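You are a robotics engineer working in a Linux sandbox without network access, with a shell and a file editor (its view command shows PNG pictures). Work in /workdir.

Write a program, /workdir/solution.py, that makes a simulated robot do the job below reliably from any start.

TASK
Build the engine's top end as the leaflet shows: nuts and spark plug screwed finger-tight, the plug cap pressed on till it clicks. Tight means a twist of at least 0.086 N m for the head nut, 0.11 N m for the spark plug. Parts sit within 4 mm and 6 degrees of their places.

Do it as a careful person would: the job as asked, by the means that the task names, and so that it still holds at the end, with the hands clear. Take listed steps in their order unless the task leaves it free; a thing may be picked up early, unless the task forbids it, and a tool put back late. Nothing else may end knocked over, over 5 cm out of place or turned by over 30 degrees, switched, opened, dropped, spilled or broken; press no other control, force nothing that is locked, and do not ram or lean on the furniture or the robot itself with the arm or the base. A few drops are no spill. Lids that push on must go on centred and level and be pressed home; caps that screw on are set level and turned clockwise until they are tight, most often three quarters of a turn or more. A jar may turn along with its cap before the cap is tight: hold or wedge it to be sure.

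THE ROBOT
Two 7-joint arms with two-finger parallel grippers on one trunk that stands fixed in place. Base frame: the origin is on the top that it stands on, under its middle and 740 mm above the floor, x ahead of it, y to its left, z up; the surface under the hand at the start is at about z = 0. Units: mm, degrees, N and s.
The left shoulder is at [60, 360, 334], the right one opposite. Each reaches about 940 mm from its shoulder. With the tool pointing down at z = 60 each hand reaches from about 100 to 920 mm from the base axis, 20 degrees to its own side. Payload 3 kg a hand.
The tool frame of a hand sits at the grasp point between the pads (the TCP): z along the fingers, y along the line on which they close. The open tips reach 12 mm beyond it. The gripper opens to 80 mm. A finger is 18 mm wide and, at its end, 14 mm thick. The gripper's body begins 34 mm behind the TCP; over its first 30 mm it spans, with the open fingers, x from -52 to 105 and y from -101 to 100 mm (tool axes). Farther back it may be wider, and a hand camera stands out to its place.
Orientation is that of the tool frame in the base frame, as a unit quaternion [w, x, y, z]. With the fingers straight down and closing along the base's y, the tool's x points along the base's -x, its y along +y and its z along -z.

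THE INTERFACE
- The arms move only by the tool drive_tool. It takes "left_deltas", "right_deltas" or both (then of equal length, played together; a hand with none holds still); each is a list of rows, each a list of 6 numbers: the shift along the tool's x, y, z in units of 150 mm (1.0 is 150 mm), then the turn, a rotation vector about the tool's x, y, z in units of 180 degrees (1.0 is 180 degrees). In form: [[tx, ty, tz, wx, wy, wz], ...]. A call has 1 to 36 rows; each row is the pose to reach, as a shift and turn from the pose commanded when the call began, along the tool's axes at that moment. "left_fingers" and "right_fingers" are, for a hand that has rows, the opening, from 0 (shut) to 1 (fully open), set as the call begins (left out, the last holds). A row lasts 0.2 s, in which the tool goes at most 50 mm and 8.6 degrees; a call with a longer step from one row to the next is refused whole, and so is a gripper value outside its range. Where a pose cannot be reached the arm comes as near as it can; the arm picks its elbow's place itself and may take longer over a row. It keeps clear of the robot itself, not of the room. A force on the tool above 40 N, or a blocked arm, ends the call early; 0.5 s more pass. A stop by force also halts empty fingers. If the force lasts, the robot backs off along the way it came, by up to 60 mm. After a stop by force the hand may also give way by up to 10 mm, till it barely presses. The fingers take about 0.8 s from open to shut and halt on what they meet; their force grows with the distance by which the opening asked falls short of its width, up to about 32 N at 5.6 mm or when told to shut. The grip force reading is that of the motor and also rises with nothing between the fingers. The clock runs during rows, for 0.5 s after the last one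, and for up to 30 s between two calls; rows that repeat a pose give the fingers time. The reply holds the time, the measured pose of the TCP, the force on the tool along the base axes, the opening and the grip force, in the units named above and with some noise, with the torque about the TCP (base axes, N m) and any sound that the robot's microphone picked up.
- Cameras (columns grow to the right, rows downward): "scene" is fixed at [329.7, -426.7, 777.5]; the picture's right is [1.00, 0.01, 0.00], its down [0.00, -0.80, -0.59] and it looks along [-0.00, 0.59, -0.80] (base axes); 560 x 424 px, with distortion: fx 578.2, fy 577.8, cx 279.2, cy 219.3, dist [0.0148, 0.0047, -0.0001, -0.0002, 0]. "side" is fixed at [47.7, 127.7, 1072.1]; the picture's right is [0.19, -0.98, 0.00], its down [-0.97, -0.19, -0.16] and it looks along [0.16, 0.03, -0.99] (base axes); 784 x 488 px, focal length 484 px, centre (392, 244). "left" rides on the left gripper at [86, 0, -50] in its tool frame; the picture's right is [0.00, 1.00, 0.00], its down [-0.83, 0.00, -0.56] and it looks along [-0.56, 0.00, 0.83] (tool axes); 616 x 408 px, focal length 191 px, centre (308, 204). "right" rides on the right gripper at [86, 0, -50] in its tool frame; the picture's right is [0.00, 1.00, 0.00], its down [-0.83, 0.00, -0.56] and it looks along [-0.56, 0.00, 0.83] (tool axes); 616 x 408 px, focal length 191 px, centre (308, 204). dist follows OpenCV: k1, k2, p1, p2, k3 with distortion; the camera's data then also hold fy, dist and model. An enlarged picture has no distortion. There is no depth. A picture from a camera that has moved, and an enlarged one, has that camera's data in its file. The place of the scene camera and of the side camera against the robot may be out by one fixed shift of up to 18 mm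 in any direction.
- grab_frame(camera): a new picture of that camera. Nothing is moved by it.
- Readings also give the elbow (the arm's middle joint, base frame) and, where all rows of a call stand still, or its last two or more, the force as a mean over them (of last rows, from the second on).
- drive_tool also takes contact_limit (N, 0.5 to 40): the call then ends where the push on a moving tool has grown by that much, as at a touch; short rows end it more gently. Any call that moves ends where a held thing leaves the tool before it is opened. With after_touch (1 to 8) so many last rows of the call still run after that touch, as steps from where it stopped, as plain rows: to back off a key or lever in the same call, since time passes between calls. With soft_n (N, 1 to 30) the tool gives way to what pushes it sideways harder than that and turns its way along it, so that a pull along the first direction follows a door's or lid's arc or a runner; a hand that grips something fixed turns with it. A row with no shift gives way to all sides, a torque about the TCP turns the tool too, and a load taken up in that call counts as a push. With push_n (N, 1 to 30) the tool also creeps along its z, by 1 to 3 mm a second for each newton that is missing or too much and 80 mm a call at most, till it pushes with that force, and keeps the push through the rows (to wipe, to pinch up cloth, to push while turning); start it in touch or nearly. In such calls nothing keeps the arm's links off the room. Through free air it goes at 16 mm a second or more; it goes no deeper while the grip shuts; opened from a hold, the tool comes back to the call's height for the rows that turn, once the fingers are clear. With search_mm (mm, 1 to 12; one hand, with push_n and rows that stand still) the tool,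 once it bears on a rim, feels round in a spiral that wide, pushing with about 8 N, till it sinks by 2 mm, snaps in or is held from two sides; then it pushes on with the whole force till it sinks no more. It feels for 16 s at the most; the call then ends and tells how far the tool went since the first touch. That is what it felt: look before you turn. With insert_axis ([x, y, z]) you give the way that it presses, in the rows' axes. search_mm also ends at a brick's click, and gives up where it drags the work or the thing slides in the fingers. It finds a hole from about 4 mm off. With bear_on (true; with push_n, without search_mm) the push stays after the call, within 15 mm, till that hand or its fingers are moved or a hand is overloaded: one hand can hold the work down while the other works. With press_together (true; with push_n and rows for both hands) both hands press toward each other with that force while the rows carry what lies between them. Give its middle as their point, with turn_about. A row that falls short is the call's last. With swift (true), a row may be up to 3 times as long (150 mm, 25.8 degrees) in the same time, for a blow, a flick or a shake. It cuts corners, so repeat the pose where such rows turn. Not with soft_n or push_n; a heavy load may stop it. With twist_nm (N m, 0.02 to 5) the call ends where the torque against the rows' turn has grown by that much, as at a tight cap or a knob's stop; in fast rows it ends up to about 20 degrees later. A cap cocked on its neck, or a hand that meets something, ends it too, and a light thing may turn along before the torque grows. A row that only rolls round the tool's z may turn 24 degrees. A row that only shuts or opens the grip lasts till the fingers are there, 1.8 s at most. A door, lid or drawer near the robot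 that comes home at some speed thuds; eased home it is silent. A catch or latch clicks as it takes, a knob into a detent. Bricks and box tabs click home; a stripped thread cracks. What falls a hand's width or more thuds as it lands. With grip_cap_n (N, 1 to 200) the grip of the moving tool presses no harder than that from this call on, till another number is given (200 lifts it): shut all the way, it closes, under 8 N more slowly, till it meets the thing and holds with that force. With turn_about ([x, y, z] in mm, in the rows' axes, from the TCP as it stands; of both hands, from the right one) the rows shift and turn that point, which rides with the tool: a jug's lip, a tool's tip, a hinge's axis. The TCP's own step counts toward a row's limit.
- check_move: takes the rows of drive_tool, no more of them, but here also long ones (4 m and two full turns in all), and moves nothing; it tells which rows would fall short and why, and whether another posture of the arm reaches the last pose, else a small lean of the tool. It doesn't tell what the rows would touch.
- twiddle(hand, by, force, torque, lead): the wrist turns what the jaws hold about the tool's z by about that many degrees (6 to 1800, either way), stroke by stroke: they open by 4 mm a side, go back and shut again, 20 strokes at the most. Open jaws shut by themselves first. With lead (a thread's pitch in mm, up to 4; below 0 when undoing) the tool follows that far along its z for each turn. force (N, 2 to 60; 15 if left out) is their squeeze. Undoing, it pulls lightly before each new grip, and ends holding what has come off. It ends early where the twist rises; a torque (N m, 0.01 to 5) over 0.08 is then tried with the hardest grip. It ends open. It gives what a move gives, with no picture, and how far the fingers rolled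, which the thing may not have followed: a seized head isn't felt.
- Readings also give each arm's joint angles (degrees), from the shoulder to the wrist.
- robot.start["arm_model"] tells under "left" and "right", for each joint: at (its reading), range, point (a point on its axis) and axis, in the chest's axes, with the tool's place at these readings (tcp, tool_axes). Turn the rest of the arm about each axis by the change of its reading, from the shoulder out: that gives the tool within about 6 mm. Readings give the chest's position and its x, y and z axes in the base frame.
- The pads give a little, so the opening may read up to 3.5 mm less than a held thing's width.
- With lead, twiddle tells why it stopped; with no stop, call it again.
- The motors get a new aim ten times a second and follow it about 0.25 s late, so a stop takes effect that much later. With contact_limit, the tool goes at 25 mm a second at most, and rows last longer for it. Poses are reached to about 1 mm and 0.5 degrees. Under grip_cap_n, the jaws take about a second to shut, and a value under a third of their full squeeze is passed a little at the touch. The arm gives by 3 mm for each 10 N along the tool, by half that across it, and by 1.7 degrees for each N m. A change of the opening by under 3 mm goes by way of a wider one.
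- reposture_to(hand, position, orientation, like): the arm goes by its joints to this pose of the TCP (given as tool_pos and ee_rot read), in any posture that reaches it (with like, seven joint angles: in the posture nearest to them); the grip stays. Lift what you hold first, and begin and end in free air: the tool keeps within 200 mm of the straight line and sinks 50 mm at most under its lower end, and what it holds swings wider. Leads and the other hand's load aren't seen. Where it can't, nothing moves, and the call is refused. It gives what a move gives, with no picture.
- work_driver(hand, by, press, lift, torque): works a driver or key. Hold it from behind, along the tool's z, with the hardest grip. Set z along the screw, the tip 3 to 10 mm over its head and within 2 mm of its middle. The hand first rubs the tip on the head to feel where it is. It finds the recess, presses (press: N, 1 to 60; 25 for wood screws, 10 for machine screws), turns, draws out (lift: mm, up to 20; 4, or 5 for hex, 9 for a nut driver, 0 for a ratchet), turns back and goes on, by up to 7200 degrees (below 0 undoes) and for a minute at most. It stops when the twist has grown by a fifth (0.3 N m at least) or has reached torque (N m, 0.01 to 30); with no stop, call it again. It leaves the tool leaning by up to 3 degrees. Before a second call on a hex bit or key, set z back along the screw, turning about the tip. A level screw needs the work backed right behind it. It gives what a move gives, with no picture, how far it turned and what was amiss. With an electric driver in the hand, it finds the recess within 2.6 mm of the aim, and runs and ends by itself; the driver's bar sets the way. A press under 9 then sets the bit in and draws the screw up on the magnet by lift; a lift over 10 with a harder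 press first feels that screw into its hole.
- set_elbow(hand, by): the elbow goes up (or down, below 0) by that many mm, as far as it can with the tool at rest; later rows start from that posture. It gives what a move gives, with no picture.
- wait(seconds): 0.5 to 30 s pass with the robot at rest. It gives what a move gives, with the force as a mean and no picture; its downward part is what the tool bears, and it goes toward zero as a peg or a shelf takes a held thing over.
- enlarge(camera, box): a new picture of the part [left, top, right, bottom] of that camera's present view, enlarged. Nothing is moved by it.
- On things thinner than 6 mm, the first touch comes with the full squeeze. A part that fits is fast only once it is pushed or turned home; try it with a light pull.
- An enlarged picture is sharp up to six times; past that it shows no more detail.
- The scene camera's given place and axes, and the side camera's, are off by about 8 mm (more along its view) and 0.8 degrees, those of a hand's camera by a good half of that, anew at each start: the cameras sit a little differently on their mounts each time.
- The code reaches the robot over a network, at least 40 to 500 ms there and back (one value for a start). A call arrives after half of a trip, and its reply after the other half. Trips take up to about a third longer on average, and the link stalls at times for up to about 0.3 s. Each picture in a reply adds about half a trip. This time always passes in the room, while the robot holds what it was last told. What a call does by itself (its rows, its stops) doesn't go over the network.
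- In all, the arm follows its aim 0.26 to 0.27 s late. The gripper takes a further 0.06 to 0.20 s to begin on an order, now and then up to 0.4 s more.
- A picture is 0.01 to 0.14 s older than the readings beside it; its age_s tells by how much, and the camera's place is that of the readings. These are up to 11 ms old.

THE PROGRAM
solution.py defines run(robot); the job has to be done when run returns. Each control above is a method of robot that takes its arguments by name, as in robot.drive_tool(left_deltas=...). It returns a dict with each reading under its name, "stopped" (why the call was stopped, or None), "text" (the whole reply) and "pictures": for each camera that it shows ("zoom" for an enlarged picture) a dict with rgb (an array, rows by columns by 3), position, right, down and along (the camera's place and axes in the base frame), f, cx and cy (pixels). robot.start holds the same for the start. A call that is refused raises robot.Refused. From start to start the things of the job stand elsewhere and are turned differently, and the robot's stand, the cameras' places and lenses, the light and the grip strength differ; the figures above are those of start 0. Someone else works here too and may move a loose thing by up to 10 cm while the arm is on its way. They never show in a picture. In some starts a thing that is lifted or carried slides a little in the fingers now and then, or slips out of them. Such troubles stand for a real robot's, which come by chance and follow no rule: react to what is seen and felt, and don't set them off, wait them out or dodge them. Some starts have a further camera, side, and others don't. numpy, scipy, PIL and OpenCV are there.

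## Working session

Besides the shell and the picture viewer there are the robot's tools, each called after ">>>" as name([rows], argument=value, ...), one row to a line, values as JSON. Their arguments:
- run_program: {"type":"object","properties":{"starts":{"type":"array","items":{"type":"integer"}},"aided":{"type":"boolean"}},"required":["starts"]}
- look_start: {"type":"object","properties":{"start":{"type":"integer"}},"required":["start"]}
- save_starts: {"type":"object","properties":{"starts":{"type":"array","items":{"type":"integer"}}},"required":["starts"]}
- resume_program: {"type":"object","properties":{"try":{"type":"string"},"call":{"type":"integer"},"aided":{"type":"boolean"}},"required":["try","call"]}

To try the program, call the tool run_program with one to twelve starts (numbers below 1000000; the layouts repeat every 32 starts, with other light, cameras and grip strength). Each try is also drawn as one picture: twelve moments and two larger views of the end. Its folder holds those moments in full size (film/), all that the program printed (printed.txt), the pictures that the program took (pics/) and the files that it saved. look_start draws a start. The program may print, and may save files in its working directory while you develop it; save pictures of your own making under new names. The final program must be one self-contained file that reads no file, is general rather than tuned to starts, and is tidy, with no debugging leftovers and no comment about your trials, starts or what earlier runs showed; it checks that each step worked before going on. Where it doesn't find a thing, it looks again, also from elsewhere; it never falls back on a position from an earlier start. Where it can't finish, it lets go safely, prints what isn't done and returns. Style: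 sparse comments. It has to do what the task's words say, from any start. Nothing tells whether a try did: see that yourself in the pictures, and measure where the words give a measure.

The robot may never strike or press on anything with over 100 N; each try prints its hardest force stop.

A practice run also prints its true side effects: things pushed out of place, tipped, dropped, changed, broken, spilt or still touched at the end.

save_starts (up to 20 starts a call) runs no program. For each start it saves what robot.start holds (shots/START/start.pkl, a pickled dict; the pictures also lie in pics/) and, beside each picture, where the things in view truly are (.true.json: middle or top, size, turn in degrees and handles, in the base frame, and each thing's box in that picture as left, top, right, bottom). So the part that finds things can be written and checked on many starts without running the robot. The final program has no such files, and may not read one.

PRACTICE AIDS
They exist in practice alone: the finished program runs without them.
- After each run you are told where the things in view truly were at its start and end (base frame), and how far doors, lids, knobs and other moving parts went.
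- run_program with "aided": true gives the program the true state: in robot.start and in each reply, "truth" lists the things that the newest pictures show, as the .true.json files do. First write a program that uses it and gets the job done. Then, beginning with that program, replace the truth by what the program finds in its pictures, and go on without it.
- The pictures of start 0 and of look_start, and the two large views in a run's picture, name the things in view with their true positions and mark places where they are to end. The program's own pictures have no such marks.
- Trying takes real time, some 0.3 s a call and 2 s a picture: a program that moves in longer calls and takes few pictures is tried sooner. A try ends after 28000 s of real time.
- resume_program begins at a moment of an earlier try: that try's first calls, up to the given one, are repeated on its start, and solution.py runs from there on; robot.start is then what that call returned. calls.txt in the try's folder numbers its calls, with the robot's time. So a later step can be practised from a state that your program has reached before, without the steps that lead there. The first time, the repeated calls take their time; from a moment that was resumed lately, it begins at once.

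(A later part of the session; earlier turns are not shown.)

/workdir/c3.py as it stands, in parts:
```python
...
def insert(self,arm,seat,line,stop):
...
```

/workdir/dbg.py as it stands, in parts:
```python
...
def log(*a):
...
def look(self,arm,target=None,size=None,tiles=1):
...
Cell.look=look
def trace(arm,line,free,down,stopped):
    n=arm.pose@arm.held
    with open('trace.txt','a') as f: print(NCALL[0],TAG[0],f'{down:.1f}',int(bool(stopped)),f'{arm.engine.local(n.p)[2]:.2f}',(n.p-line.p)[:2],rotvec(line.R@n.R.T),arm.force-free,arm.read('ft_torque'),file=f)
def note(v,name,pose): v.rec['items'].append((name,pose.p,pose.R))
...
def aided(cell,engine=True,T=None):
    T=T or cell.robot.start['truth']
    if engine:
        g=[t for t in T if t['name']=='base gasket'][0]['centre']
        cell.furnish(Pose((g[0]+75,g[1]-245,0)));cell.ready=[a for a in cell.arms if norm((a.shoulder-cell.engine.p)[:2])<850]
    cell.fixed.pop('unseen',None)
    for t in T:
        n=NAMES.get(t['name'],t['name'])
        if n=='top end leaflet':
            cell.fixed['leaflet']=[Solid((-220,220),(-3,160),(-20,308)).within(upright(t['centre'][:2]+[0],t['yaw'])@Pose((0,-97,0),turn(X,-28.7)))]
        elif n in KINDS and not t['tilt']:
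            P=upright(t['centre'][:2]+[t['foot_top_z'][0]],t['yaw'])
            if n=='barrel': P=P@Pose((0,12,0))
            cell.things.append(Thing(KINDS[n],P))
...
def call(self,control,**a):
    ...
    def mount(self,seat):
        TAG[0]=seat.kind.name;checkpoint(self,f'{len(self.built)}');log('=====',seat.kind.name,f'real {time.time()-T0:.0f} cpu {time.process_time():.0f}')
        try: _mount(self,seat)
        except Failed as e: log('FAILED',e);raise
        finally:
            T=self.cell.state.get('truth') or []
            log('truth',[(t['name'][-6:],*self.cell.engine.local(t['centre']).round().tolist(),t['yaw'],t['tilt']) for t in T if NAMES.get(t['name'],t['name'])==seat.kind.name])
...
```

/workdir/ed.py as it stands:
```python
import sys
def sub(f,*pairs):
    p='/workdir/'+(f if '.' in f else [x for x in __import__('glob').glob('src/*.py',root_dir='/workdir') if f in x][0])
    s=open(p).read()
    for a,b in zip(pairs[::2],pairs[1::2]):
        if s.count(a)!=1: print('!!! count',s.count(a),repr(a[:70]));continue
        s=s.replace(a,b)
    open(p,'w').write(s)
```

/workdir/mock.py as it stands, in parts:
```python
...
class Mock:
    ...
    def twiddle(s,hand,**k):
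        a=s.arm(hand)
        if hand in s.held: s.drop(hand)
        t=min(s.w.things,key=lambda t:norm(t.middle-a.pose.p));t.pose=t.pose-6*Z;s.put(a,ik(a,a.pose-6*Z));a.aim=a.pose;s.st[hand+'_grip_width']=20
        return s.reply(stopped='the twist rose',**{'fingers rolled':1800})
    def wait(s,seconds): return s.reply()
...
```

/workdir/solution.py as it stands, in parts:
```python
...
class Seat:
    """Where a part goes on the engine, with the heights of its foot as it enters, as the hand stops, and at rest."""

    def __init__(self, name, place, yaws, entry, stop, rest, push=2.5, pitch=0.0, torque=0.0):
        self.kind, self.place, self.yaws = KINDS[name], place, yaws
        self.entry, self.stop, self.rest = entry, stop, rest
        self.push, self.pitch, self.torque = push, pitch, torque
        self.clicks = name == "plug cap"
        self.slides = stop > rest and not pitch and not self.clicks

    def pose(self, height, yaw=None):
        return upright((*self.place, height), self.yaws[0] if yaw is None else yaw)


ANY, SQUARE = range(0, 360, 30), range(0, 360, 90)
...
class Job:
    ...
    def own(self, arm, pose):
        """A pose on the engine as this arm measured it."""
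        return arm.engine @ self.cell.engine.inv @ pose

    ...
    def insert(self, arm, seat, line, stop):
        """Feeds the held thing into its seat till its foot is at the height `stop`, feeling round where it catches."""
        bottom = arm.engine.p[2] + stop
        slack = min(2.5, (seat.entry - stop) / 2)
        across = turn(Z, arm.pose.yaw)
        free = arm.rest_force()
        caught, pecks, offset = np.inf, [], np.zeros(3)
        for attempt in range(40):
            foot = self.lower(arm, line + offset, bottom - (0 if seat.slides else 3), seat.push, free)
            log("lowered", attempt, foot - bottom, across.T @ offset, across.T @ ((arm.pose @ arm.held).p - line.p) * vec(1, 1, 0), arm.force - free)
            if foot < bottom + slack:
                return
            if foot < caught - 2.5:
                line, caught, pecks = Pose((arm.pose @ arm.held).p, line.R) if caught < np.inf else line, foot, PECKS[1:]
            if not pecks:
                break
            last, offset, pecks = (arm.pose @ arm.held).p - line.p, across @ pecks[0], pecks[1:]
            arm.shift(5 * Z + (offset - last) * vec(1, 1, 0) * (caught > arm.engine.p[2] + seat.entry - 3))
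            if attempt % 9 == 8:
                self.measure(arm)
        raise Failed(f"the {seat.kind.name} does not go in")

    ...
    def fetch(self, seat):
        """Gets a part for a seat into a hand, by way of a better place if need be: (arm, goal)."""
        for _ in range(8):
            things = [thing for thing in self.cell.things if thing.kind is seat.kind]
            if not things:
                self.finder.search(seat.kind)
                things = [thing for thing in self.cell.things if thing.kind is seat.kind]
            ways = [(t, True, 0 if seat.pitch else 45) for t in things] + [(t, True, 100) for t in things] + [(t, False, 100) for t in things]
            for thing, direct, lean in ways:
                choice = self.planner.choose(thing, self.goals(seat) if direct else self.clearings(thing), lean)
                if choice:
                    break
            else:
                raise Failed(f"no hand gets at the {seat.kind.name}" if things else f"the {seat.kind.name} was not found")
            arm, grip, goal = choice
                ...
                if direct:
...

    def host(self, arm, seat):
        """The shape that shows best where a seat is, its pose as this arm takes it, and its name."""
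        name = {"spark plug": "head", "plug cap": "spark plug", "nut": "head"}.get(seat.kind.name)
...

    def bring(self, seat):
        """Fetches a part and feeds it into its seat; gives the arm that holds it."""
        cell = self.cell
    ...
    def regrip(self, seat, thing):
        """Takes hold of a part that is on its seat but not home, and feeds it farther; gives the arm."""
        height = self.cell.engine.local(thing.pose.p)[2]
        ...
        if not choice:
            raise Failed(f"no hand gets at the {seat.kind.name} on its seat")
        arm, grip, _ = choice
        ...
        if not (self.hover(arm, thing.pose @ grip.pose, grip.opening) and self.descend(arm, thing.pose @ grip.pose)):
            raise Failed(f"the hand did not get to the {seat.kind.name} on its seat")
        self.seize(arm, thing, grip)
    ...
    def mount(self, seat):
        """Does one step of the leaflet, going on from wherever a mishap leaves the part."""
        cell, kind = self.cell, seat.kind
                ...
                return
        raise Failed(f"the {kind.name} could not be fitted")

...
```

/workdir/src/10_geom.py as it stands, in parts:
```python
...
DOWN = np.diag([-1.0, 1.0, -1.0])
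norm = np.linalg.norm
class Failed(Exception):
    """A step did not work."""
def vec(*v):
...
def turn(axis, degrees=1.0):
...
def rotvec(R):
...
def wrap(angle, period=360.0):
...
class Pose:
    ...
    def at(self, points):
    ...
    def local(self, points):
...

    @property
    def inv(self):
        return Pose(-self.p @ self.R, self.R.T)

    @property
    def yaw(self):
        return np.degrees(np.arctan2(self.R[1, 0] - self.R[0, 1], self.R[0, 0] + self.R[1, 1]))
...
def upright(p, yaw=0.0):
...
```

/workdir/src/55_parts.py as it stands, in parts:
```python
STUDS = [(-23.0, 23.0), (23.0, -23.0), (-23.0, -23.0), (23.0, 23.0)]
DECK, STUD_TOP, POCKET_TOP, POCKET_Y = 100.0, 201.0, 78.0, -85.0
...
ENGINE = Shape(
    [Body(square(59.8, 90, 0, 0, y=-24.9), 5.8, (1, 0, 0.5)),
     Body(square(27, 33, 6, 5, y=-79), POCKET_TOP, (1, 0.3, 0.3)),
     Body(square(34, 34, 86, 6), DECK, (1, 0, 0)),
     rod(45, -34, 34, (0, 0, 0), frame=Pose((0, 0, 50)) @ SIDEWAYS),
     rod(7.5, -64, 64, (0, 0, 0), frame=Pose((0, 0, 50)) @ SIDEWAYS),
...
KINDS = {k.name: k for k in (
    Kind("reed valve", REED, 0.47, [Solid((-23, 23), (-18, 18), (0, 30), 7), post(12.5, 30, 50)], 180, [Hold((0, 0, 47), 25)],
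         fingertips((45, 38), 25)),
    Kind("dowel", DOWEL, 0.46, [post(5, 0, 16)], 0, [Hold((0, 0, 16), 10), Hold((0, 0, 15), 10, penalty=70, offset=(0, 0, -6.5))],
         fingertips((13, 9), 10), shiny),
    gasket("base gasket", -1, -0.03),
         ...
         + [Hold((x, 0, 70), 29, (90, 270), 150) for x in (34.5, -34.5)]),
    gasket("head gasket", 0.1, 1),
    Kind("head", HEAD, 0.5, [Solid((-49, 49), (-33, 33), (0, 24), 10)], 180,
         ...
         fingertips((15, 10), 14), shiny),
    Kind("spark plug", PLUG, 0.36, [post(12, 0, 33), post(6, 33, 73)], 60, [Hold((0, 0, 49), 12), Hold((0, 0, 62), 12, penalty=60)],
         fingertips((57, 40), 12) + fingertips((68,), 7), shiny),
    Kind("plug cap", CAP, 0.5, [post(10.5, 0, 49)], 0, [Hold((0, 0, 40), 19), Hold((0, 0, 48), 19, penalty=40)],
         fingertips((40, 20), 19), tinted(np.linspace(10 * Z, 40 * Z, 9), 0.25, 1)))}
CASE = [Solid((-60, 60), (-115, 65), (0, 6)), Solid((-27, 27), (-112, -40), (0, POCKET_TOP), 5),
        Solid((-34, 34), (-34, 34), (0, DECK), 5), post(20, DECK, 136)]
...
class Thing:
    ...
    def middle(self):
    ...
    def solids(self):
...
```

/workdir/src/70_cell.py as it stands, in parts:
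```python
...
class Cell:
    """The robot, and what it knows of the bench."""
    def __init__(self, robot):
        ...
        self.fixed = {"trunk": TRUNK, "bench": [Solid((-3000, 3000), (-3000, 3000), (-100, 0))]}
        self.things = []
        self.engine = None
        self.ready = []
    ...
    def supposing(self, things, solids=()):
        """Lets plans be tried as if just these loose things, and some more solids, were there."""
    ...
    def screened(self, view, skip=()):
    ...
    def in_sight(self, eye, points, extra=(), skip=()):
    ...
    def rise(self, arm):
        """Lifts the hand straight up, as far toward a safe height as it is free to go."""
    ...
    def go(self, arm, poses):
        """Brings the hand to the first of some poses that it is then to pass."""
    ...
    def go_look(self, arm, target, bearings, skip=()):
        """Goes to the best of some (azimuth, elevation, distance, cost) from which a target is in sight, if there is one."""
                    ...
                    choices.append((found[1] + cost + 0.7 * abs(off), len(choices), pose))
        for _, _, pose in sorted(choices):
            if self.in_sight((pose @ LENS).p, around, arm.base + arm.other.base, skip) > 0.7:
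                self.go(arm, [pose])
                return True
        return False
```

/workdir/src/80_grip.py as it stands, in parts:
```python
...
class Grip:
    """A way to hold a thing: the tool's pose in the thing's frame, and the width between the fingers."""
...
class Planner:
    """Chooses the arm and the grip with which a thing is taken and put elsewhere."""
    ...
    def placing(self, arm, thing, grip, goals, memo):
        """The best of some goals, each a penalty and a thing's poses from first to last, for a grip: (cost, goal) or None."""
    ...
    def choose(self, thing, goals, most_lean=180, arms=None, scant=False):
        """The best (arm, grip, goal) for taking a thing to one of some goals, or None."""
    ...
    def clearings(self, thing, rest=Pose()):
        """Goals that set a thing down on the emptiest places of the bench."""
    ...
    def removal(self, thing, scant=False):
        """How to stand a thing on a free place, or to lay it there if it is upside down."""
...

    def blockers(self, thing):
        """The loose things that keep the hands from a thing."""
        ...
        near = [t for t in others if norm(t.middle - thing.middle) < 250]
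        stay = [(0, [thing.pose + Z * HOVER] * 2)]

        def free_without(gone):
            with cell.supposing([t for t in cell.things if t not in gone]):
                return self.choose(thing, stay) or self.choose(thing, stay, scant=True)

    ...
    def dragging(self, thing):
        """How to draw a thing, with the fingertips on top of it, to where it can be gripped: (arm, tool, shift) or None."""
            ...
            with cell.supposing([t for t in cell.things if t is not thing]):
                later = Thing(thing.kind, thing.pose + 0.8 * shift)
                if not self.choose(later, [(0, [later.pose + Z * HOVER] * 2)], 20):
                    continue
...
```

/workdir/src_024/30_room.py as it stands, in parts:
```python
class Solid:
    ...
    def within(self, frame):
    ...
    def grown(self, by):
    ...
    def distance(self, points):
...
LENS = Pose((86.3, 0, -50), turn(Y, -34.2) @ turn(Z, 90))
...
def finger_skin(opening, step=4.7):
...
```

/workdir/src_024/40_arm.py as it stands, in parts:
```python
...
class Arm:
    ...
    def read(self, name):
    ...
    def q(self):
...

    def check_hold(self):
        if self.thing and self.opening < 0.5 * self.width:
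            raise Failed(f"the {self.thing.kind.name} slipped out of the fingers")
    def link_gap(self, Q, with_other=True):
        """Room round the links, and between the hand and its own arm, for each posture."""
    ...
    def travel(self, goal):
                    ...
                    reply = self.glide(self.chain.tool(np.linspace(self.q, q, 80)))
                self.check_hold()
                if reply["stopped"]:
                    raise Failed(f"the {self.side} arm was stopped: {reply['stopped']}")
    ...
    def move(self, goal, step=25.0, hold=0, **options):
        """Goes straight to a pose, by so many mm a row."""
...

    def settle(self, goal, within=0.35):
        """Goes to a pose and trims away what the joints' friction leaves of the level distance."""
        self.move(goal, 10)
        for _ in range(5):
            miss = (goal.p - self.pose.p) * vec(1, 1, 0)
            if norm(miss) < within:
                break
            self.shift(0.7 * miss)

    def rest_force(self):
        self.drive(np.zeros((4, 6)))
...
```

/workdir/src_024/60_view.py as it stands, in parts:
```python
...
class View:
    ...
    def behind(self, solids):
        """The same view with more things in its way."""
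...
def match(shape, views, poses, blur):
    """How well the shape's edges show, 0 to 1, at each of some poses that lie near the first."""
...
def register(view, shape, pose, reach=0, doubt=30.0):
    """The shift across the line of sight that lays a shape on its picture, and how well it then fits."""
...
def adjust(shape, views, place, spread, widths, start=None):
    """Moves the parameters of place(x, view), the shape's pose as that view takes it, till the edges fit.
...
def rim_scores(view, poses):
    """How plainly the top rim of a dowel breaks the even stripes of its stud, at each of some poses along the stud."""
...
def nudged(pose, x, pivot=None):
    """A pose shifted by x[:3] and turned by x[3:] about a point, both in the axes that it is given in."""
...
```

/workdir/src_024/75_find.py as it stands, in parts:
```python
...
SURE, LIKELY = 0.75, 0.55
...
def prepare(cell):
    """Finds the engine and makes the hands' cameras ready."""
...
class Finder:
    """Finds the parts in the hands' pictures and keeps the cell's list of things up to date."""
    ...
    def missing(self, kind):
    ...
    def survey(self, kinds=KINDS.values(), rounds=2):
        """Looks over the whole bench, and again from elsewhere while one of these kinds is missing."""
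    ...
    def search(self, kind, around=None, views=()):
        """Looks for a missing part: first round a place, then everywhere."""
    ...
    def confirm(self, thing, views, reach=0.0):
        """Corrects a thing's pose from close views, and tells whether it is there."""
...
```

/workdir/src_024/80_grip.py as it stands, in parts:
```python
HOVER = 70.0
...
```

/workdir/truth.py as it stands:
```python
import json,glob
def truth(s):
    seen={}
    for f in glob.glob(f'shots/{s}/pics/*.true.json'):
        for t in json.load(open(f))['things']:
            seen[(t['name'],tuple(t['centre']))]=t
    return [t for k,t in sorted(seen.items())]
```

```bash
cd /workdir
cat > src/85_hands.py <<'EOF'
SIDE_STIFFNESS, DOWN_STIFFNESS, TWIST_GIVE = 6.6, 3.0, 1.7
LEVEL = vec(1, 1, 0)
WIPE = [(r * turn(Z, 327 * r) @ X, 0.8 * r * np.sin(k / 2)) for k, r in enumerate(np.sqrt(0.3 * np.arange(1, 32)))]


class Hands:
    """What the hands do with one thing: take it, feed it in, put it down or draw it aside."""

    def __init__(self, cell, finder, planner):
        self.cell, self.finder, self.planner = cell, finder, planner

    def hover(self, arm, tool, opening):
        """Brings the hand over a pose; False, and that pose is not chosen again, if it does not get there."""
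        arm.grip(opening)
        try:
            self.cell.go(arm, [tool + Z * HOVER, tool])
            return True
        except Failed as trouble:
            log(trouble)
            self.planner.barred.append((arm, tool))
            return False

    def descend(self, arm, tool):
        arm.move(tool + Z * 40)
        arm.move(tool, 5, contact_limit=6)
        if norm(arm.pose.p - tool.p) < 3:
            return True
        log("blocked", arm.pose.p - tool.p, arm.force)
        self.planner.barred.append((arm, tool))
        arm.move(tool + Z * HOVER)
        return False

    def touch(self, arm, push, depth):
        """Lowers the empty hand by small steps till it bears with `push`; False if it meets nothing within `depth`."""
        free = arm.rest_force()
        for _ in range(int(depth / 0.7)):
            if arm.force[2] - free[2] > push:
                return True
            arm.shift(-0.7 * Z)
        return False

    def seize(self, arm, thing, grip):
        if arm.pose.at(finger_skin(arm.opening))[:, 2].min() > thing.pose.at(thing.kind.corners)[:, 2].max() - 3 and thing.middle[2] < 4:
            self.touch(arm, 2, 4)
        arm.grip(0)
        held = arm.pose.inv @ thing.pose
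        log("gripped", arm.opening, arm.force, held.p)
        if abs(arm.opening - grip.width) > 4.5:
            arm.grip(grip.opening)
            arm.shift(Z * HOVER)
            self.cell.lost.append((thing.kind, thing.middle))
            raise Failed(f"the {thing.kind.name} was not gripped")
        arm.thing, arm.held, arm.width = thing, held + Y * (grip.pose.inv.p - held.p)[1], arm.opening

    def check_place(self, arm, thing, views, reach):
        """Looks whether a thing still lies as was planned for; if not, backs off and finds it again."""
        kind, planned = thing.kind, thing.pose
        views.insert(0, self.cell.look(arm, thing.middle, 1.1 * kind.size + 20))
        there = self.finder.confirm(thing, views, reach)
        moved = norm(thing.pose.at(kind.skin) - planned.at(kind.skin), axis=1).max()
        if there and moved < 4 + kind.size / 50:
            return True
        log("moved", there, moved)
        if not reach:
            arm.shift(Z * HOVER)
        if not there:
            self.cell.things.remove(thing)
            self.finder.search(kind, thing.middle, [self.cell.look(arm)])
        return False

    def take(self, arm, thing, grip):
        """Picks a thing up. False if it turns out to lie otherwise than was planned for."""
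        views = []
        log("take", thing.kind.name, arm.side, (thing.pose @ grip.pose @ Pose(R=DOWN)).tilt, grip.pose.p, grip.opening, self.cell.engine.local(thing.pose.p), thing.pose.tilt)
        if not (self.hover(arm, thing.pose @ grip.pose, grip.opening) and self.check_place(arm, thing, views, 8)
                and self.descend(arm, thing.pose @ grip.pose) and self.check_place(arm, thing, views, 0)):
            return False
        arm.move(thing.pose @ grip.pose, 10)
        self.cell.things.remove(thing)
        self.seize(arm, thing, grip)
        arm.shift(Z * 45, 10)
        return True

    def measure(self, arm):
        """Finds how the held thing sits in the fingers, and gives the view of it."""
        kind, tool, held = arm.thing.kind, arm.pose, arm.held
        whole = self.cell.look(arm, (tool @ held).p + Z * (kind.top / 2 - 8), kind.size + 40)
        view = self.cell.screened(whole)
        spread = (1, 0.5, 1, 2, 3, 3 if kind.period else 0.05)

        def fitted(start):
            x = adjust(kind.shape, [view], lambda x, _: tool @ nudged(start, x, np.zeros(3)), spread, (1.5, 0.8, 0.4, 0.25, 0.2))
            pose = nudged(start, x, np.zeros(3))
            return match(kind.shape, [view], [tool @ pose], 0.3)[0] / kind.usual, pose

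        fit, arm.held = fitted(held)
        log("in hand", arm.held.p - held.p, rotvec(arm.held.R @ held.R.T), fit, arm.opening)
        if fit < SURE:
            sag = -tool.R[2]
            slid, pose = max((fitted(nudged(held, np.r_[drop * sag, 0, swing, 0], np.zeros(3)))
                              for drop in (0, 3, 6) for swing in (0, -7, 7, -14, 14)), key=lambda f: f[0])
            log("  slid?", pose.p - held.p, rotvec(pose.R @ held.R.T), slid)
            if slid > fit + 0.15:
                arm.held = pose
        note(view, kind.name, tool @ arm.held)
        return whole

    def lower(self, arm, floor, push, free):
        """Lowers the held thing, giving way to the sides, till its foot is at the height `floor` or it bears with `push`.

        `free` is the force on the tool in free air.
        """
        calm = 0
        for _ in range(150):
            foot, force = arm.carried.p, arm.force - free
            if force[2] > push or foot[2] < floor + 0.4:
                break
            twist = arm.read("ft_torque")[2] - np.cross(foot - arm.pose.p, force)[2] / 1000
            side = force * LEVEL / SIDE_STIFFNESS * (norm(force[:2]) > 1.5)
            calm = 0 if force[2] > 1.8 else min(calm, 5) if side.any() else calm + 1
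            far = calm > 7 and foot[2] - floor > 3
            down = min(foot[2] - floor, 8 * (calm - 7), 30) if far else np.clip((push + 1 - force[2]) / DOWN_STIFFNESS, 0.5, 1.2)
            step = np.r_[side - down * Z, 0, 0, TWIST_GIVE * twist * (abs(twist) > 0.08)]
            stopped = arm.move(nudged(arm.aim, step, foot), 1.5, **{"contact_limit": push + 1} if far else {})["stopped"]
            if stopped:
                calm = 0
            trace(arm, "lower", free, down, stopped)

    def resists(self, arm, free):
        """Whether the held thing stays where it is under a light pull."""
        start, height = arm.aim, arm.pose.p[2]
        arm.shift(Z * (arm.force[2] - free[2] + 3) / DOWN_STIFFNESS)
        for _ in range(3):
            if arm.force[2] - free[2] < -2.5 or arm.pose.p[2] > height + 2:
                break
            arm.shift(0.7 * Z)
        held = arm.force[2] - free[2] < -2.5
        log("pull", held, arm.force - free, arm.pose.p[2] - height)
        arm.move(start)
        return held

    def wipe(self, arm, goal, lift):
        """Slides the held thing, as it bears on something, a short step toward a pose."""
        now, aimed = arm.carried, arm.aim @ arm.held
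        miss = (goal.p - now.p) * LEVEL
        step = (now.p - aimed.p) * LEVEL + miss * min(1, 1.2 / (norm(miss) + 1e-6)) + lift * Z
        spin = wrap(now.yaw - aimed.yaw) + np.clip(wrap(goal.yaw - now.yaw), -0.7, 0.7)
        arm.move(nudged(arm.aim, np.r_[step, 0, 0, spin * (arm.thing.kind.period > 60)], aimed.p))

    def feed(self, arm, seat, stop, push, free):
        """Feeds the held thing down till its foot is at the height `stop`, wiping round where it catches; False if it fails."""
        line, bottom = arm.carried.p, arm.engine.p[2] + stop
        caught, anchor, ways = np.inf, None, []
        for count in range(130):
            self.lower(arm, bottom - (0 if seat.slides else 3), push, free)
            now = arm.carried
            short, astray = now.p[2] - bottom, norm((now.p - line)[:2])
            if astray > 5.5 or seat.pitch and short < -2.5:
                log("astray", short, now.p - line)
                return False
            if short < seat.slack or seat.pitch and short < 1.8 and count % 3 == 0 and self.resists(arm, free):
                log("fed", count, short, (now.p - line) @ turn(Z, arm.pose.yaw), arm.force - free)
                return True
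            if now.p[2] < caught - 1.5:
                log("caught", count, short, (now.p - line) @ turn(Z, arm.pose.yaw), arm.force - free)
                caught, anchor, ways = now.p[2], now, list(WIPE)
            if not ways:
                break
            shift, spin = ways.pop(0)
            self.wipe(arm, Pose(anchor.p + shift, turn(Z, spin) @ anchor.R), (arm.force[2] - free[2] - push - 1) / DOWN_STIFFNESS)
            trace(arm, "wipe", free, 0, None)
        log("not fed", short)
        return False

    def let_go(self, arm):
        thing = arm.thing
        thing.pose, arm.thing = arm.carried, None
        arm.grip(arm.opening + (8 if thing.kind.size < 80 else 14))
        return thing

    def set_down(self, arm, goal):
        self.cell.go(arm, [pose @ arm.held.inv for pose in goal])
        self.measure(arm)
        arm.move((goal[-1] + Z * 6) @ arm.held.inv, 10)
        self.lower(arm, goal[-1].p[2] - 5, 2.5, arm.rest_force())
        log("set down", arm.engine.local(arm.carried.p), arm.force)
        thing = self.let_go(arm)
        thing.pose = goal[-1] + (thing.pose.p - goal[-1].p) * LEVEL
        self.cell.things.append(thing)
        arm.shift(Z * HOVER)

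    def drag(self, arm, thing, tool, shift):
        """Draws a thing along the bench with the shut fingers pressing on its top."""
        planned = thing.pose.p
        log("drag", thing.kind.name, arm.side, (tool @ Pose(R=DOWN)).tilt, self.cell.engine.local(planned), shift)
        if not (self.hover(arm, tool, 30) and self.check_place(arm, thing, [], 8)):
            return
        tool += thing.pose.p - planned
        arm.grip(0)
        if not self.descend(arm, tool + 4 * Z):
            return
        if self.touch(arm, 10, 12):
            start = arm.pose.p
            arm.shift(shift, 4, contact_limit=25)
            log("dragged", arm.pose.p - start, arm.force)
            thing.pose += (arm.pose.p - start) * LEVEL
        arm.shift(Z * HOVER, 10)
        arm.grip(40)
        self.check_place(arm, thing, [], 20)

    def relocate(self, thing, depth=0):
        """Does one thing toward getting a part into the open: moves it, or what is in the way. False if nothing can be done."""
        planner = self.planner
        choice = planner.removal(thing)
        if not choice and depth < 2 and any(self.relocate(other, depth + 1) for other in planner.blockers(thing)):
            return True
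        choice = choice or planner.removal(thing, scant=True)
        if choice:
            arm, grip, goal = choice
            if self.take(arm, thing, grip):
                self.set_down(arm, goal)
            return True
        way = planner.dragging(thing)
        if way:
            self.drag(way[0], thing, *way[1:])
        return bool(way)


EOF
cat > src/90_job.py <<'EOF'
class Seat:
    """Where a part goes on the engine, with the heights of its foot as it enters, as the hand stops, and at rest."""

    def __init__(self, name, place, yaws, entry, stop, rest, push=4.0, pitch=0.0, torque=0.0):
        self.kind, self.place, self.yaws = KINDS[name], place, yaws
        self.entry, self.stop, self.rest = entry, stop, rest
        self.push, self.pitch, self.torque = push, pitch, torque
        self.clicks = name == "plug cap"
        self.slides = stop > rest and not pitch and not self.clicks
        self.slack = min(2.5, (entry - stop) / 3)

    def pose(self, height, yaw=None):
        return upright((*self.place, height), self.yaws[0] if yaw is None else yaw)


LEAFLET_STEPS = [
    Seat("reed valve", (0, POCKET_Y), (90, 270), POCKET_TOP, 54, 54),
    *[Seat("dowel", stud, ANY, STUD_TOP, 159, 93, 3.5) for stud in STUDS[::2]],
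    Seat("base gasket", (0, 0), SQUARE, STUD_TOP, 166, DECK, 2.5),
    Seat("barrel", (0, 0), (-90,), STUD_TOP, 101.5, 101.5, 6),
    Seat("head gasket", (0, 0), SQUARE, STUD_TOP, 172, 167.5, 2.5),
    Seat("head", (0, 0), (90, 270), STUD_TOP, 169, 169, 5),
    *[Seat("nut", stud, ANY, STUD_TOP, 199, 193, pitch=1.0, torque=0.11) for stud in STUDS],
    Seat("spark plug", (0, 0), ANY, 193, 186.6, 180.6, pitch=1.25, torque=0.14),
    Seat("plug cap", (0, 0), ANY, 253, 216.6, 215.6)]


class Job:
    def __init__(self, robot):
        self.cell = Cell(robot)
        self.finder, self.planner = Finder(self.cell), Planner(self.cell)
        self.hands = Hands(self.cell, self.finder, self.planner)
        self.built = []

    @property
    def turner(self):
        """The arm that turns the threads: the one farther off, whose elbow has room for the strokes."""
        return max(self.cell.ready, key=lambda arm: norm(arm.shoulder - self.cell.engine.p))

    def own(self, arm, pose):
        """A pose on the engine as this arm measured it."""
        return arm.engine @ self.cell.engine.inv @ pose

    def shut_in(self, thing):
        """Whether the engine will have grown over a loose part by the time that it is needed."""
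        cell, steps = self.cell, LEAFLET_STEPS[len(self.built):]
        before = steps[:max(k for k, seat in enumerate(steps) if seat.kind is thing.kind)]
        if not before or norm((thing.middle - cell.engine.p)[:2]) > 260:
            return False
        with cell.supposing([thing], [s.within(cell.engine @ seat.pose(seat.rest)) for seat in before for s in seat.kind.solids]):
            return not self.planner.liftable(thing, 40)

    def think_ahead(self, seat):
        """Before a bulky part goes on, moves away the loose parts that it would shut in."""
        stuck = []
        for _ in range(10 if seat.kind.name in ("reed valve", "barrel") else 0):
            thing = next((t for t in self.cell.things if t not in stuck and self.shut_in(t)), None)
            if thing is None:
                break
            if not self.hands.relocate(thing):
                stuck.append(thing)

    def fetch(self, seat):
        """Gets a part for a seat into a hand, by way of a better place if need be: (arm, goal)."""
        cell, kind = self.cell, seat.kind
        goals = [(0, [cell.engine @ seat.pose(z, yaw) for z in (seat.entry + 8, seat.stop)]) for yaw in seat.yaws]
        ways = [(0, [self.turner]), (100, None)] if seat.pitch else [(45, None), (100, None)]
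        for _ in range(12):
            if not any(thing.kind is kind for thing in cell.things):
                self.finder.search(kind)
            things = [thing for thing in cell.things if thing.kind is kind]
            if not things:
                raise Failed(f"the {kind.name} was not found")
            for (lean, arms), thing in itertools.product(ways, things):
                choice = self.planner.choose(thing, goals, lean, arms)
                if choice:
                    arm, grip, goal = choice
                    if self.hands.take(arm, thing, grip):
                        return arm, goal
                    break
            else:
                if not any(self.hands.relocate(thing) for thing in things):
                    self.planner.barred.clear()
                    raise Failed(f"no hand gets at the {kind.name}")
        raise Failed(f"the {kind.name} could not be picked up")

    def host(self, arm, seat):
        """The shape that shows best where a seat is, its pose as this arm takes it, and its name."""
        name = {"spark plug": "head", "plug cap": "spark plug", "nut": "head"}.get(seat.kind.name)
        for thing in self.built:
            if thing.kind.name == name:
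                return thing.kind.shape, self.own(arm, thing.pose), name
        return ENGINE, arm.engine, "engine"

    def line_up(self, arm, seat, goal):
        """Sets the held part just over its seat, by one view that shows both."""
        view = self.hands.measure(arm)
        shape, pose, name = self.host(arm, seat)
        view = self.cell.screened(view, (name,)).behind([s.within(arm.carried) for s in seat.kind.solids])
        shift, fit = register(view, shape, pose, doubt=0.5)
        log("host", shift, fit, pose.p - arm.engine.p)
        note(view, {"engine": "ENGINE"}.get(name, name), pose + shift)
        sight = goal.p - view.pose.p
        goal += shift - sight * shift[2] / sight[2]
        if name != "engine" and not any(seat.place):
            goal += (pose.p - arm.engine.p) * LEVEL
        arm.move((goal - 3 * Z) @ arm.held.inv)

    def bring(self, seat):
        """Fetches a part and feeds it into its seat; gives the arm that holds it."""
        self.think_ahead(seat)
        arm, goal = self.fetch(seat)
        goal = [self.own(arm, pose) for pose in goal]
        self.cell.go(arm, [pose @ arm.held.inv for pose in goal])
        free = arm.rest_force()
        for firm in (1, 1, 1.5, 2):
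            if arm.carried.p[2] > arm.engine.p[2] + seat.entry - 7:
                arm.shift(Z * (goal[0].p[2] - arm.carried.p[2]), 5)
                self.line_up(arm, seat, goal[0])
            else:
                arm.shift(5 * Z, 2)
            if self.hands.feed(arm, seat, seat.stop, firm * seat.push, free):
                return arm
            if seat.pitch and self.hands.resists(arm, free):
                return arm
        raise Failed(f"the {seat.kind.name} does not go in")

    def regrip(self, seat, thing):
        """Takes hold of a part that is on its seat but not home, and feeds it farther; gives the arm."""
        hands, height = self.hands, self.cell.engine.local(thing.pose.p)[2]
        stop = min(seat.stop, height - 5.5) if seat.slides else seat.stop
        goals = [(0, [thing.pose + 3 * Z, thing.pose + min(0, stop - height) * Z])]
        choice = seat.pitch and self.planner.choose(thing, goals, 0, [self.turner])
        choice = choice or self.planner.choose(thing, goals, 0 if seat.pitch else 80)
        if not choice:
            raise Failed(f"no hand gets at the {seat.kind.name} on its seat")
        arm, grip, _ = choice
        log("regrip", seat.kind.name, arm.side, grip.pose.p, height)
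        thing = Thing(thing.kind, self.own(arm, thing.pose))
        if not (hands.hover(arm, thing.pose @ grip.pose, grip.opening) and hands.descend(arm, thing.pose @ grip.pose)):
            raise Failed(f"the hand did not get to the {seat.kind.name} on its seat")
        free = arm.rest_force()
        hands.seize(arm, thing, grip)
        if height > stop + 1.5 and not hands.feed(arm, seat, stop, 1.5 * seat.push, free):
            raise Failed(f"the {seat.kind.name} goes no farther")
        return arm

    def screw(self, arm, seat):
        """Turns the held part down till it is tight; False if this hand is not placed for that."""
        if (arm.pose @ Pose(R=DOWN)).tilt > 5 or norm(arm.held.p[:2]) > 4:
            return False
        foot, arm.thing = arm.held.p, None
        for _ in range(7):
            following = arm.engine.local(arm.pose.at(foot))[2] > seat.rest - 1
            reply = self.cell.call("twiddle", hand=arm.side, by=1500, lead=seat.pitch if following else 0.1, torque=seat.torque, force=15)
            arm.aim, why = arm.pose, reply["stopped"] or ""
            log("twiddle", reply["fingers rolled"], why, arm.engine.local(arm.pose.at(foot)), arm.force, arm.q, arm.link_gap(arm.q[None]))
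            if "twist" in why:
                return True
            if why:
                break
        arm.grip(arm.width + 9)
        return False

    def press(self, arm, seat):
        """Presses the held cap on till it clicks, or is found to be fast already."""
        free = arm.force - seat.push * Z
        for _ in range(14):
            reply = arm.shift(-1.5 * Z, hold=1)
            log("press", arm.force, arm.engine.local(arm.carried.p), reply.get("heard"))
            if reply.get("heard"):
                return True
            if arm.force[2] > 28:
                break
        return self.hands.resists(arm, 0 * free)

    def withdraw(self, arm, seat):
        if arm.thing:
            self.hands.let_go(arm)
        arm.shift(Z * max(10, max(STUD_TOP, seat.stop + seat.kind.top) + 32 - arm.pose.p[2]))

    def view_seat(self, seat, avoid):
        """A close view of a seat from a side that is not among those to avoid: (arm, view)."""
        cell, kind = self.cell, seat.kind
        target = cell.engine @ seat.pose(seat.rest + kind.top)
        for arm in sorted(cell.ready, key=lambda a: norm(a.pose.p - target.p)):
            bearings = [(arm.pose.yaw + a, e, r, abs(a) / 2 + 3 * abs(e - 45) + r / 5)
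                        for a in range(-180, 180, 20) for e in (45, 55, 65) for r in (200, 260)
                        if all(abs(wrap(arm.pose.yaw + a - other)) > 50 for other in avoid)]
            if cell.go_look(arm, target.p, bearings, ("engine",) * int(kind.size > 60)):
                avoid.append(np.degrees(np.arctan2(*((arm.pose @ LENS).p - target.p)[1::-1])))
                return arm, cell.look(arm, target.p + 10 * Z, kind.size + 80)
        return None, None

    def inspect(self, seat):
        """The part as it sits on its seat, or None if it does not show there from any of three sides."""
        cell, kind, sides = self.cell, seat.kind, []
        heights = np.arange(seat.rest - 1, min(seat.entry + 2, seat.rest + 70))
        for _ in range(3 if seat.slides else 2):
            arm, whole = self.view_seat(seat, sides)
            if arm is None:
                break
            shape, pose, name = self.host(arm, seat)
            frame = arm.engine + register(cell.screened(whole, (name,)), shape, pose, doubt=0.5)[0]
            view = cell.screened(whole, ("engine",)).behind([s.grown(-0.3).within(arm.engine) for s in CASE[1:4]])
            poses = [frame @ seat.pose(h) for h in heights]
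            if kind.name == "dowel":
                scores = rim_scores(view, poses)
            elif seat.slides:
                scores = np.array([tint_score(kind, view, pose) for pose in poses])
            else:
                poses, scores = edge_scores(kind, view, poses)
            pose = poses[scores.argmax()]
            log("inspect", kind.name, frame.p - arm.engine.p, frame.local(pose.p) - seat.pose(seat.rest).p, scores.max(), scores[:12])
            note(view, kind.name, pose)
            if scores.max() > 1:
                high = frame.local(pose.p)[2] - seat.rest
                if high < (1.5 if seat.pitch else 3.5):
                    pose -= high * Z
                if not seat.slides and kind.period:
                    start = pose
                    pose = nudged(start, adjust(kind.shape, [view], lambda x, _: nudged(start, x), (1, 1, 0.02, 0.02, 0.02, 3), (1, 0.5, 0.25)))
                    log("  sits", frame.local(pose.p) - seat.pose(seat.rest).p, wrap(pose.yaw - frame.yaw, 90))
                return Thing(kind, cell.engine @ frame.inv @ pose)
        return None

    def free_hand(self, arm, seat):
        """Leaves a held part on its seat if it has entered it, else puts it down on the bench."""
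        cell = self.cell
        cell.call("wait", seconds=1)
        foot = arm.engine.local(arm.carried.p)
        if arm.opening < 0.5 * arm.width:
            cell.lost.append((arm.thing.kind, arm.carried.p))
            arm.thing = None
            arm.grip(arm.width + 6)
        elif arm.thing.kind is seat.kind and norm(foot[:2] - seat.place) < 4 and seat.rest - 5 < foot[2] < seat.entry - 3:
            self.withdraw(arm, seat)
        else:
            cell.rise(arm)
            choice = self.planner.placing(arm, arm.thing, Grip(arm.held.inv, arm.width, 80), self.planner.clearings(arm.thing), {})
            self.hands.set_down(arm, choice[1] if choice else [arm.thing.pose + Z * h for h in (40, 0)])

    def recover(self, seat):
        for arm, _ in itertools.product(self.cell.arms, range(3)):
            if arm.thing:
                with contextlib.suppress(Failed):
                    self.free_hand(arm, seat)
        if any(arm.thing for arm in self.cell.arms):
            raise Failed("a part could not be put down")

    def mount(self, seat):
        """Does one step of the leaflet, going on from wherever a mishap leaves the part."""
        cell, kind = self.cell, seat.kind
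        thing, retries = None, 0
        for _ in range(9):
            fast, retries = not (seat.pitch or seat.clicks), retries + bool(thing)
            try:
                arm = self.regrip(seat, thing) if thing else self.bring(seat)
                if seat.pitch:
                    fast = bool(thing or arm is self.turner) and self.screw(arm, seat)
                elif seat.clicks:
                    fast = self.press(arm, seat)
                self.withdraw(arm, seat)
            except Failed as trouble:
                log("TROUBLE", trouble)
                self.recover(seat)
            lost, cell.lost = cell.lost, []
            thing = self.inspect(seat) if self.finder.missing(kind) > 0 else None
            if thing:
                home = cell.engine.local(thing.pose.p)[2] < seat.rest + 1
                if fast and home or seat.slides and (retries > 1 or kind.name != "dowel"):
                    return Thing(kind, thing.pose if home else cell.engine @ seat.pose(seat.rest))
            for other, place in lost + [(kind, cell.engine.at(seat.pose(0).p))] * (not any(k is kind for k, _ in lost)):
                if self.finder.missing(other) > 0 and not (thing and other is kind):
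                    self.finder.search(other, place)
        raise Failed(f"the {kind.name} could not be fitted")

    def build(self):
        cell = self.cell
        for seat in LEAFLET_STEPS[len(self.built):]:
            thing = self.mount(seat)
            self.built.append(thing)
            cell.wanted.remove(seat.kind.name)
            cell.fixed[seat.kind.name] = cell.fixed.get(seat.kind.name, []) + thing.solids()

    def finish(self):
        """Lets go of whatever is held, on what is below it, and lifts the hands clear."""
        for arm in self.cell.arms:
            with contextlib.suppress(Failed):
                if arm.thing:
                    self.hands.lower(arm, -5, 3, arm.rest_force())
                    self.hands.let_go(arm)
            arm.thing = None
            with contextlib.suppress(Failed):
                self.cell.rise(arm)


EOF
cat > src/95_run.py <<'EOF'
def run(robot):
    job = Job(robot)
    try:
        prepare(job.cell)
        job.finder.survey()
        job.build()
    except Failed as trouble:
        print(f"Stopped: {trouble}.")
    finally:
        job.finish()
    left = [seat.kind.name for seat in LEAFLET_STEPS[len(job.built):]]
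    print(f"Not done: {', '.join(left)}." if left else "The top end is built.")
EOF
python3 - <<'EOF'
from ed import sub
sub('40_','''    def settle(self, goal, within=0.35):
        """Goes to a pose and trims away what the joints' friction leaves of the level distance."""
        self.move(goal, 10)
        for _ in range(5):
            miss = (goal.p - self.pose.p) * vec(1, 1, 0)
            if norm(miss) < within:
                break
            self.shift(0.7 * miss)

''','',
'''    @property
    def load(self):''','''    @property
    def carried(self):
        return self.pose @ self.held

    @property
    def load(self):''',
'''    def check_hold(self):
        if self.thing and self.opening < 0.5 * self.width:''','''    def check_hold(self, reply):
        if self.thing and (self.opening < 0.5 * self.width or "left the tool" in (reply["stopped"] or "")):''',
'''                self.check_hold()
                if reply''','''                self.check_hold(reply)
                if reply''',
'''        self.check_hold()
        return reply''','''        self.check_hold(reply)
        return reply''')
sub('70_','''        self.things = []
''','''        self.things, self.lost = [], []
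''','''        for _, _, pose in sorted(choices):
            if self.in_sight((pose @ LENS).p, around, arm.base + arm.other.base, skip) > 0.7:
                self.go(arm, [pose])
                return True
        return False''','''        poses = (pose for _, _, pose in sorted(choices) if self.in_sight((pose @ LENS).p, around, arm.base + arm.other.base, skip) > 0.7)
        for pose in itertools.islice(poses, 3):
            with contextlib.suppress(Failed):
                self.go(arm, [pose])
                return True
        return False''')
sub('80_','''    def blockers(self''','''    def liftable(self, thing, most_lean=80, scant=False):
        return bool(self.choose(thing, [(0, [thing.pose + Z * HOVER] * 2)], most_lean, scant=scant))

    def blockers(self''','''        stay = [(0, [thing.pose + Z * HOVER] * 2)]
''','','''self.choose(thing, stay) or self.choose(thing, stay, scant=True)''','''self.liftable(thing) or self.liftable(thing, scant=True)''',
'''                later = Thing(thing.kind, thing.pose + 0.8 * shift)
                if not self.choose(later, [(0, [later.pose + Z * HOVER] * 2)], 20):''','''                if not self.liftable(Thing(thing.kind, thing.pose + 0.8 * shift), 20):''')
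sub('dbg.py',"""def trace(arm,line,free,down,stopped):
    n=arm.pose@arm.held
    with open('trace.txt','a') as f: print(NCALL[0],TAG[0],f'{down:.1f}',int(bool(stopped)),f'{arm.engine.local(n.p)[2]:.2f}',(n.p-line.p)[:2],rotvec(line.R@n.R.T),arm.force-free,arm.read('ft_torque'),file=f)""",
"""def trace(arm,what,free,down,stopped):
    n=arm.engine.inv@arm.carried
    with open('trace.txt','a') as f: print(NCALL[0],TAG[0],what,f'{down:.1f}',int(bool(stopped)),n.p,f'{n.yaw:.1f}',arm.pose.p-arm.aim.p,arm.force-free,arm.read('ft_torque'),file=f)""",
"try: _mount(self,seat)","try: return _mount(self,seat)")
EOF
(python3 t.py 0 1 5 6 8 9 10 11 12 13 15 > ta.log 2>&1 &) ; (python3 t.py 16 18 20 22 27 29 30 31 4 14 28 > tb.log 2>&1 &); sleep 240; cat ta.log tb.log
```

```text
0 reed v:r dowel:r dowel:l [barrel:l30(-76,349)>(-200,-300)] base g:l10 barrel:l head g:r head:r nut:r nut:r nut:r nut:r spark :r10 plug c:r 72s
1 [nut:r40(-74,-33)>(-120,-240)] reed v:r dowel:r10 [dowel:r20(-21,104)>(-60,-260)] dowel:r base g:l10 barrel:r head g:r head:l nut:r nut:r nut:r nut:l spark :r plug c:l 125s
```

```bash
cd /workdir; cat ta.log tb.log; pkill -f t.py; OMP_NUM_THREADS=1 timeout 500 python3 -m cProfile -s cumtime t.py 1 | head -45 | cut -c1-150
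```

```text
0 reed v:r dowel:r dowel:l [barrel:l30(-76,349)>(-200,-300)] base g:l10 barrel:l head g:r head:r nut:r nut:r nut:r nut:r spark :r10 plug c:r 72s
1 [nut:r40(-74,-33)>(-120,-240)] reed v:r dowel:r10 [dowel:r20(-21,104)>(-60,-260)] dowel:r base g:l10 barrel:r head g:r head:l nut:r nut:r nut:r nut:l spark :r plug c:l 125s
1 [nut:r40(-74,-33)>(-120,-240)] reed v:r dowel:r10 [dowel:r20(-21,104)>(-60,-260)] dowel:r base g:l10 barrel:r head g:r head:l nut:r nut:r nut:r nut:
         101380614 function calls (101159719 primitive calls) in 188.540 seconds

   Ordered by: cumulative time

   ncalls  tottime  percall  cumtime  percall filename:lineno(function)
    534/1    0.055    0.000  188.542  188.542 {built-in method builtins.exec}
        1    0.000    0.000  188.542  188.542 t.py:1(<module>)
        1    0.000    0.000  186.921  186.921 t.py:17(play)
       58    0.016    0.000  186.824    3.221 <string>:1342(choose)
      241    0.717    0.003  119.880    0.497 <string>:1300(grips)
       36    0.001    0.000  107.561    2.988 <string>:1383(liftable)
        2    0.000    0.000  105.964   52.982 <string>:1633(relocate)
       13    0.001    0.000  100.569    7.736 <string>:1713(fetch)
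       13    0.000    0.000   86.341    6.642 <string>:1703(think_ahead)
        2    0.000    0.000   78.423   39.211 <string>:1386(blockers)
       15    0.000    0.000   78.422    5.228 <string>:1392(free_without)
    35384    7.574    0.000   77.567    0.002 <string>:205(gap)
      938    0.058    0.000   62.325    0.066 <string>:1007(plan)
     2148    0.165    0.000   56.579    0.026 <string>:341(posture)
    41518    0.478    0.000   56.143    0.001 <string>:232(finger_skin)
  1704653   43.464    0.000   53.970    0.000 <string>:186(distance)
839542/635157    0.846    0.000   49.732    0.000 {built-in method builtins.any}
        2    0.000    0.000   48.774   24.387 <string>:1732(<genexpr>)
   249132   10.147    0.000   45.918    0.000 <string>:192(skin)
     6065    0.460    0.000   35.342    0.006 <string>:327(follow)
    22875    5.561    0.000   34.147    0.001 <string>:144(postures)
     2491    0.039    0.000   29.312    0.012 <string>:1295(hand_room)
  149/112    0.000    0.000   29.152    0.260 {built-in method builtins.next}
        4    0.000    0.000   29.151    7.288 <string>:1707(<genexpr>)
       29    0.001    0.000   29.151    1.005 <string>:1694(shut_in)
        4    0.000    0.000   27.541    6.885 <string>:1378(removal)
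      272    0.025    0.000   25.194    0.093 <string>:1323(placing)
     3201    1.911    0.001   16.879    0.005 <string>:301(link_gap)
   272011    2.712    0.000   14.575    0.000 _function_base_impl.py:5134(meshgrid)
  1866381    6.866    0.000   14.184    0.000 _linalg.py:2623(norm)
    45750    1.144    0.000   13.815    0.000 <string>:136(_two_angles)
  3840290   11.809    0.000   11.809    0.000 {method 'reduce' of 'numpy.ufunc' objects}
   317761    1.424    0.000   10.733    0.000 _stride_tricks_impl.py:481(broadcast_arrays)
   137250    1.574    0.000   10.158    0.000 <string>:132(_angle)
   183036    3.146    0.000   10.150    0.000 numeric.py:1556(cross)
   289358    1.694    0.000   10.089    0.000 <string>:175(__init__)
     1775    0.017    0.000    9.532    0.005 <string>:317(hand_gap)
    41518    0.406    0.000    9.079    0.000 <string>:226(fingers)
  1707521    8.613    0.000    9.024    0.000 <string>:68(local)
```

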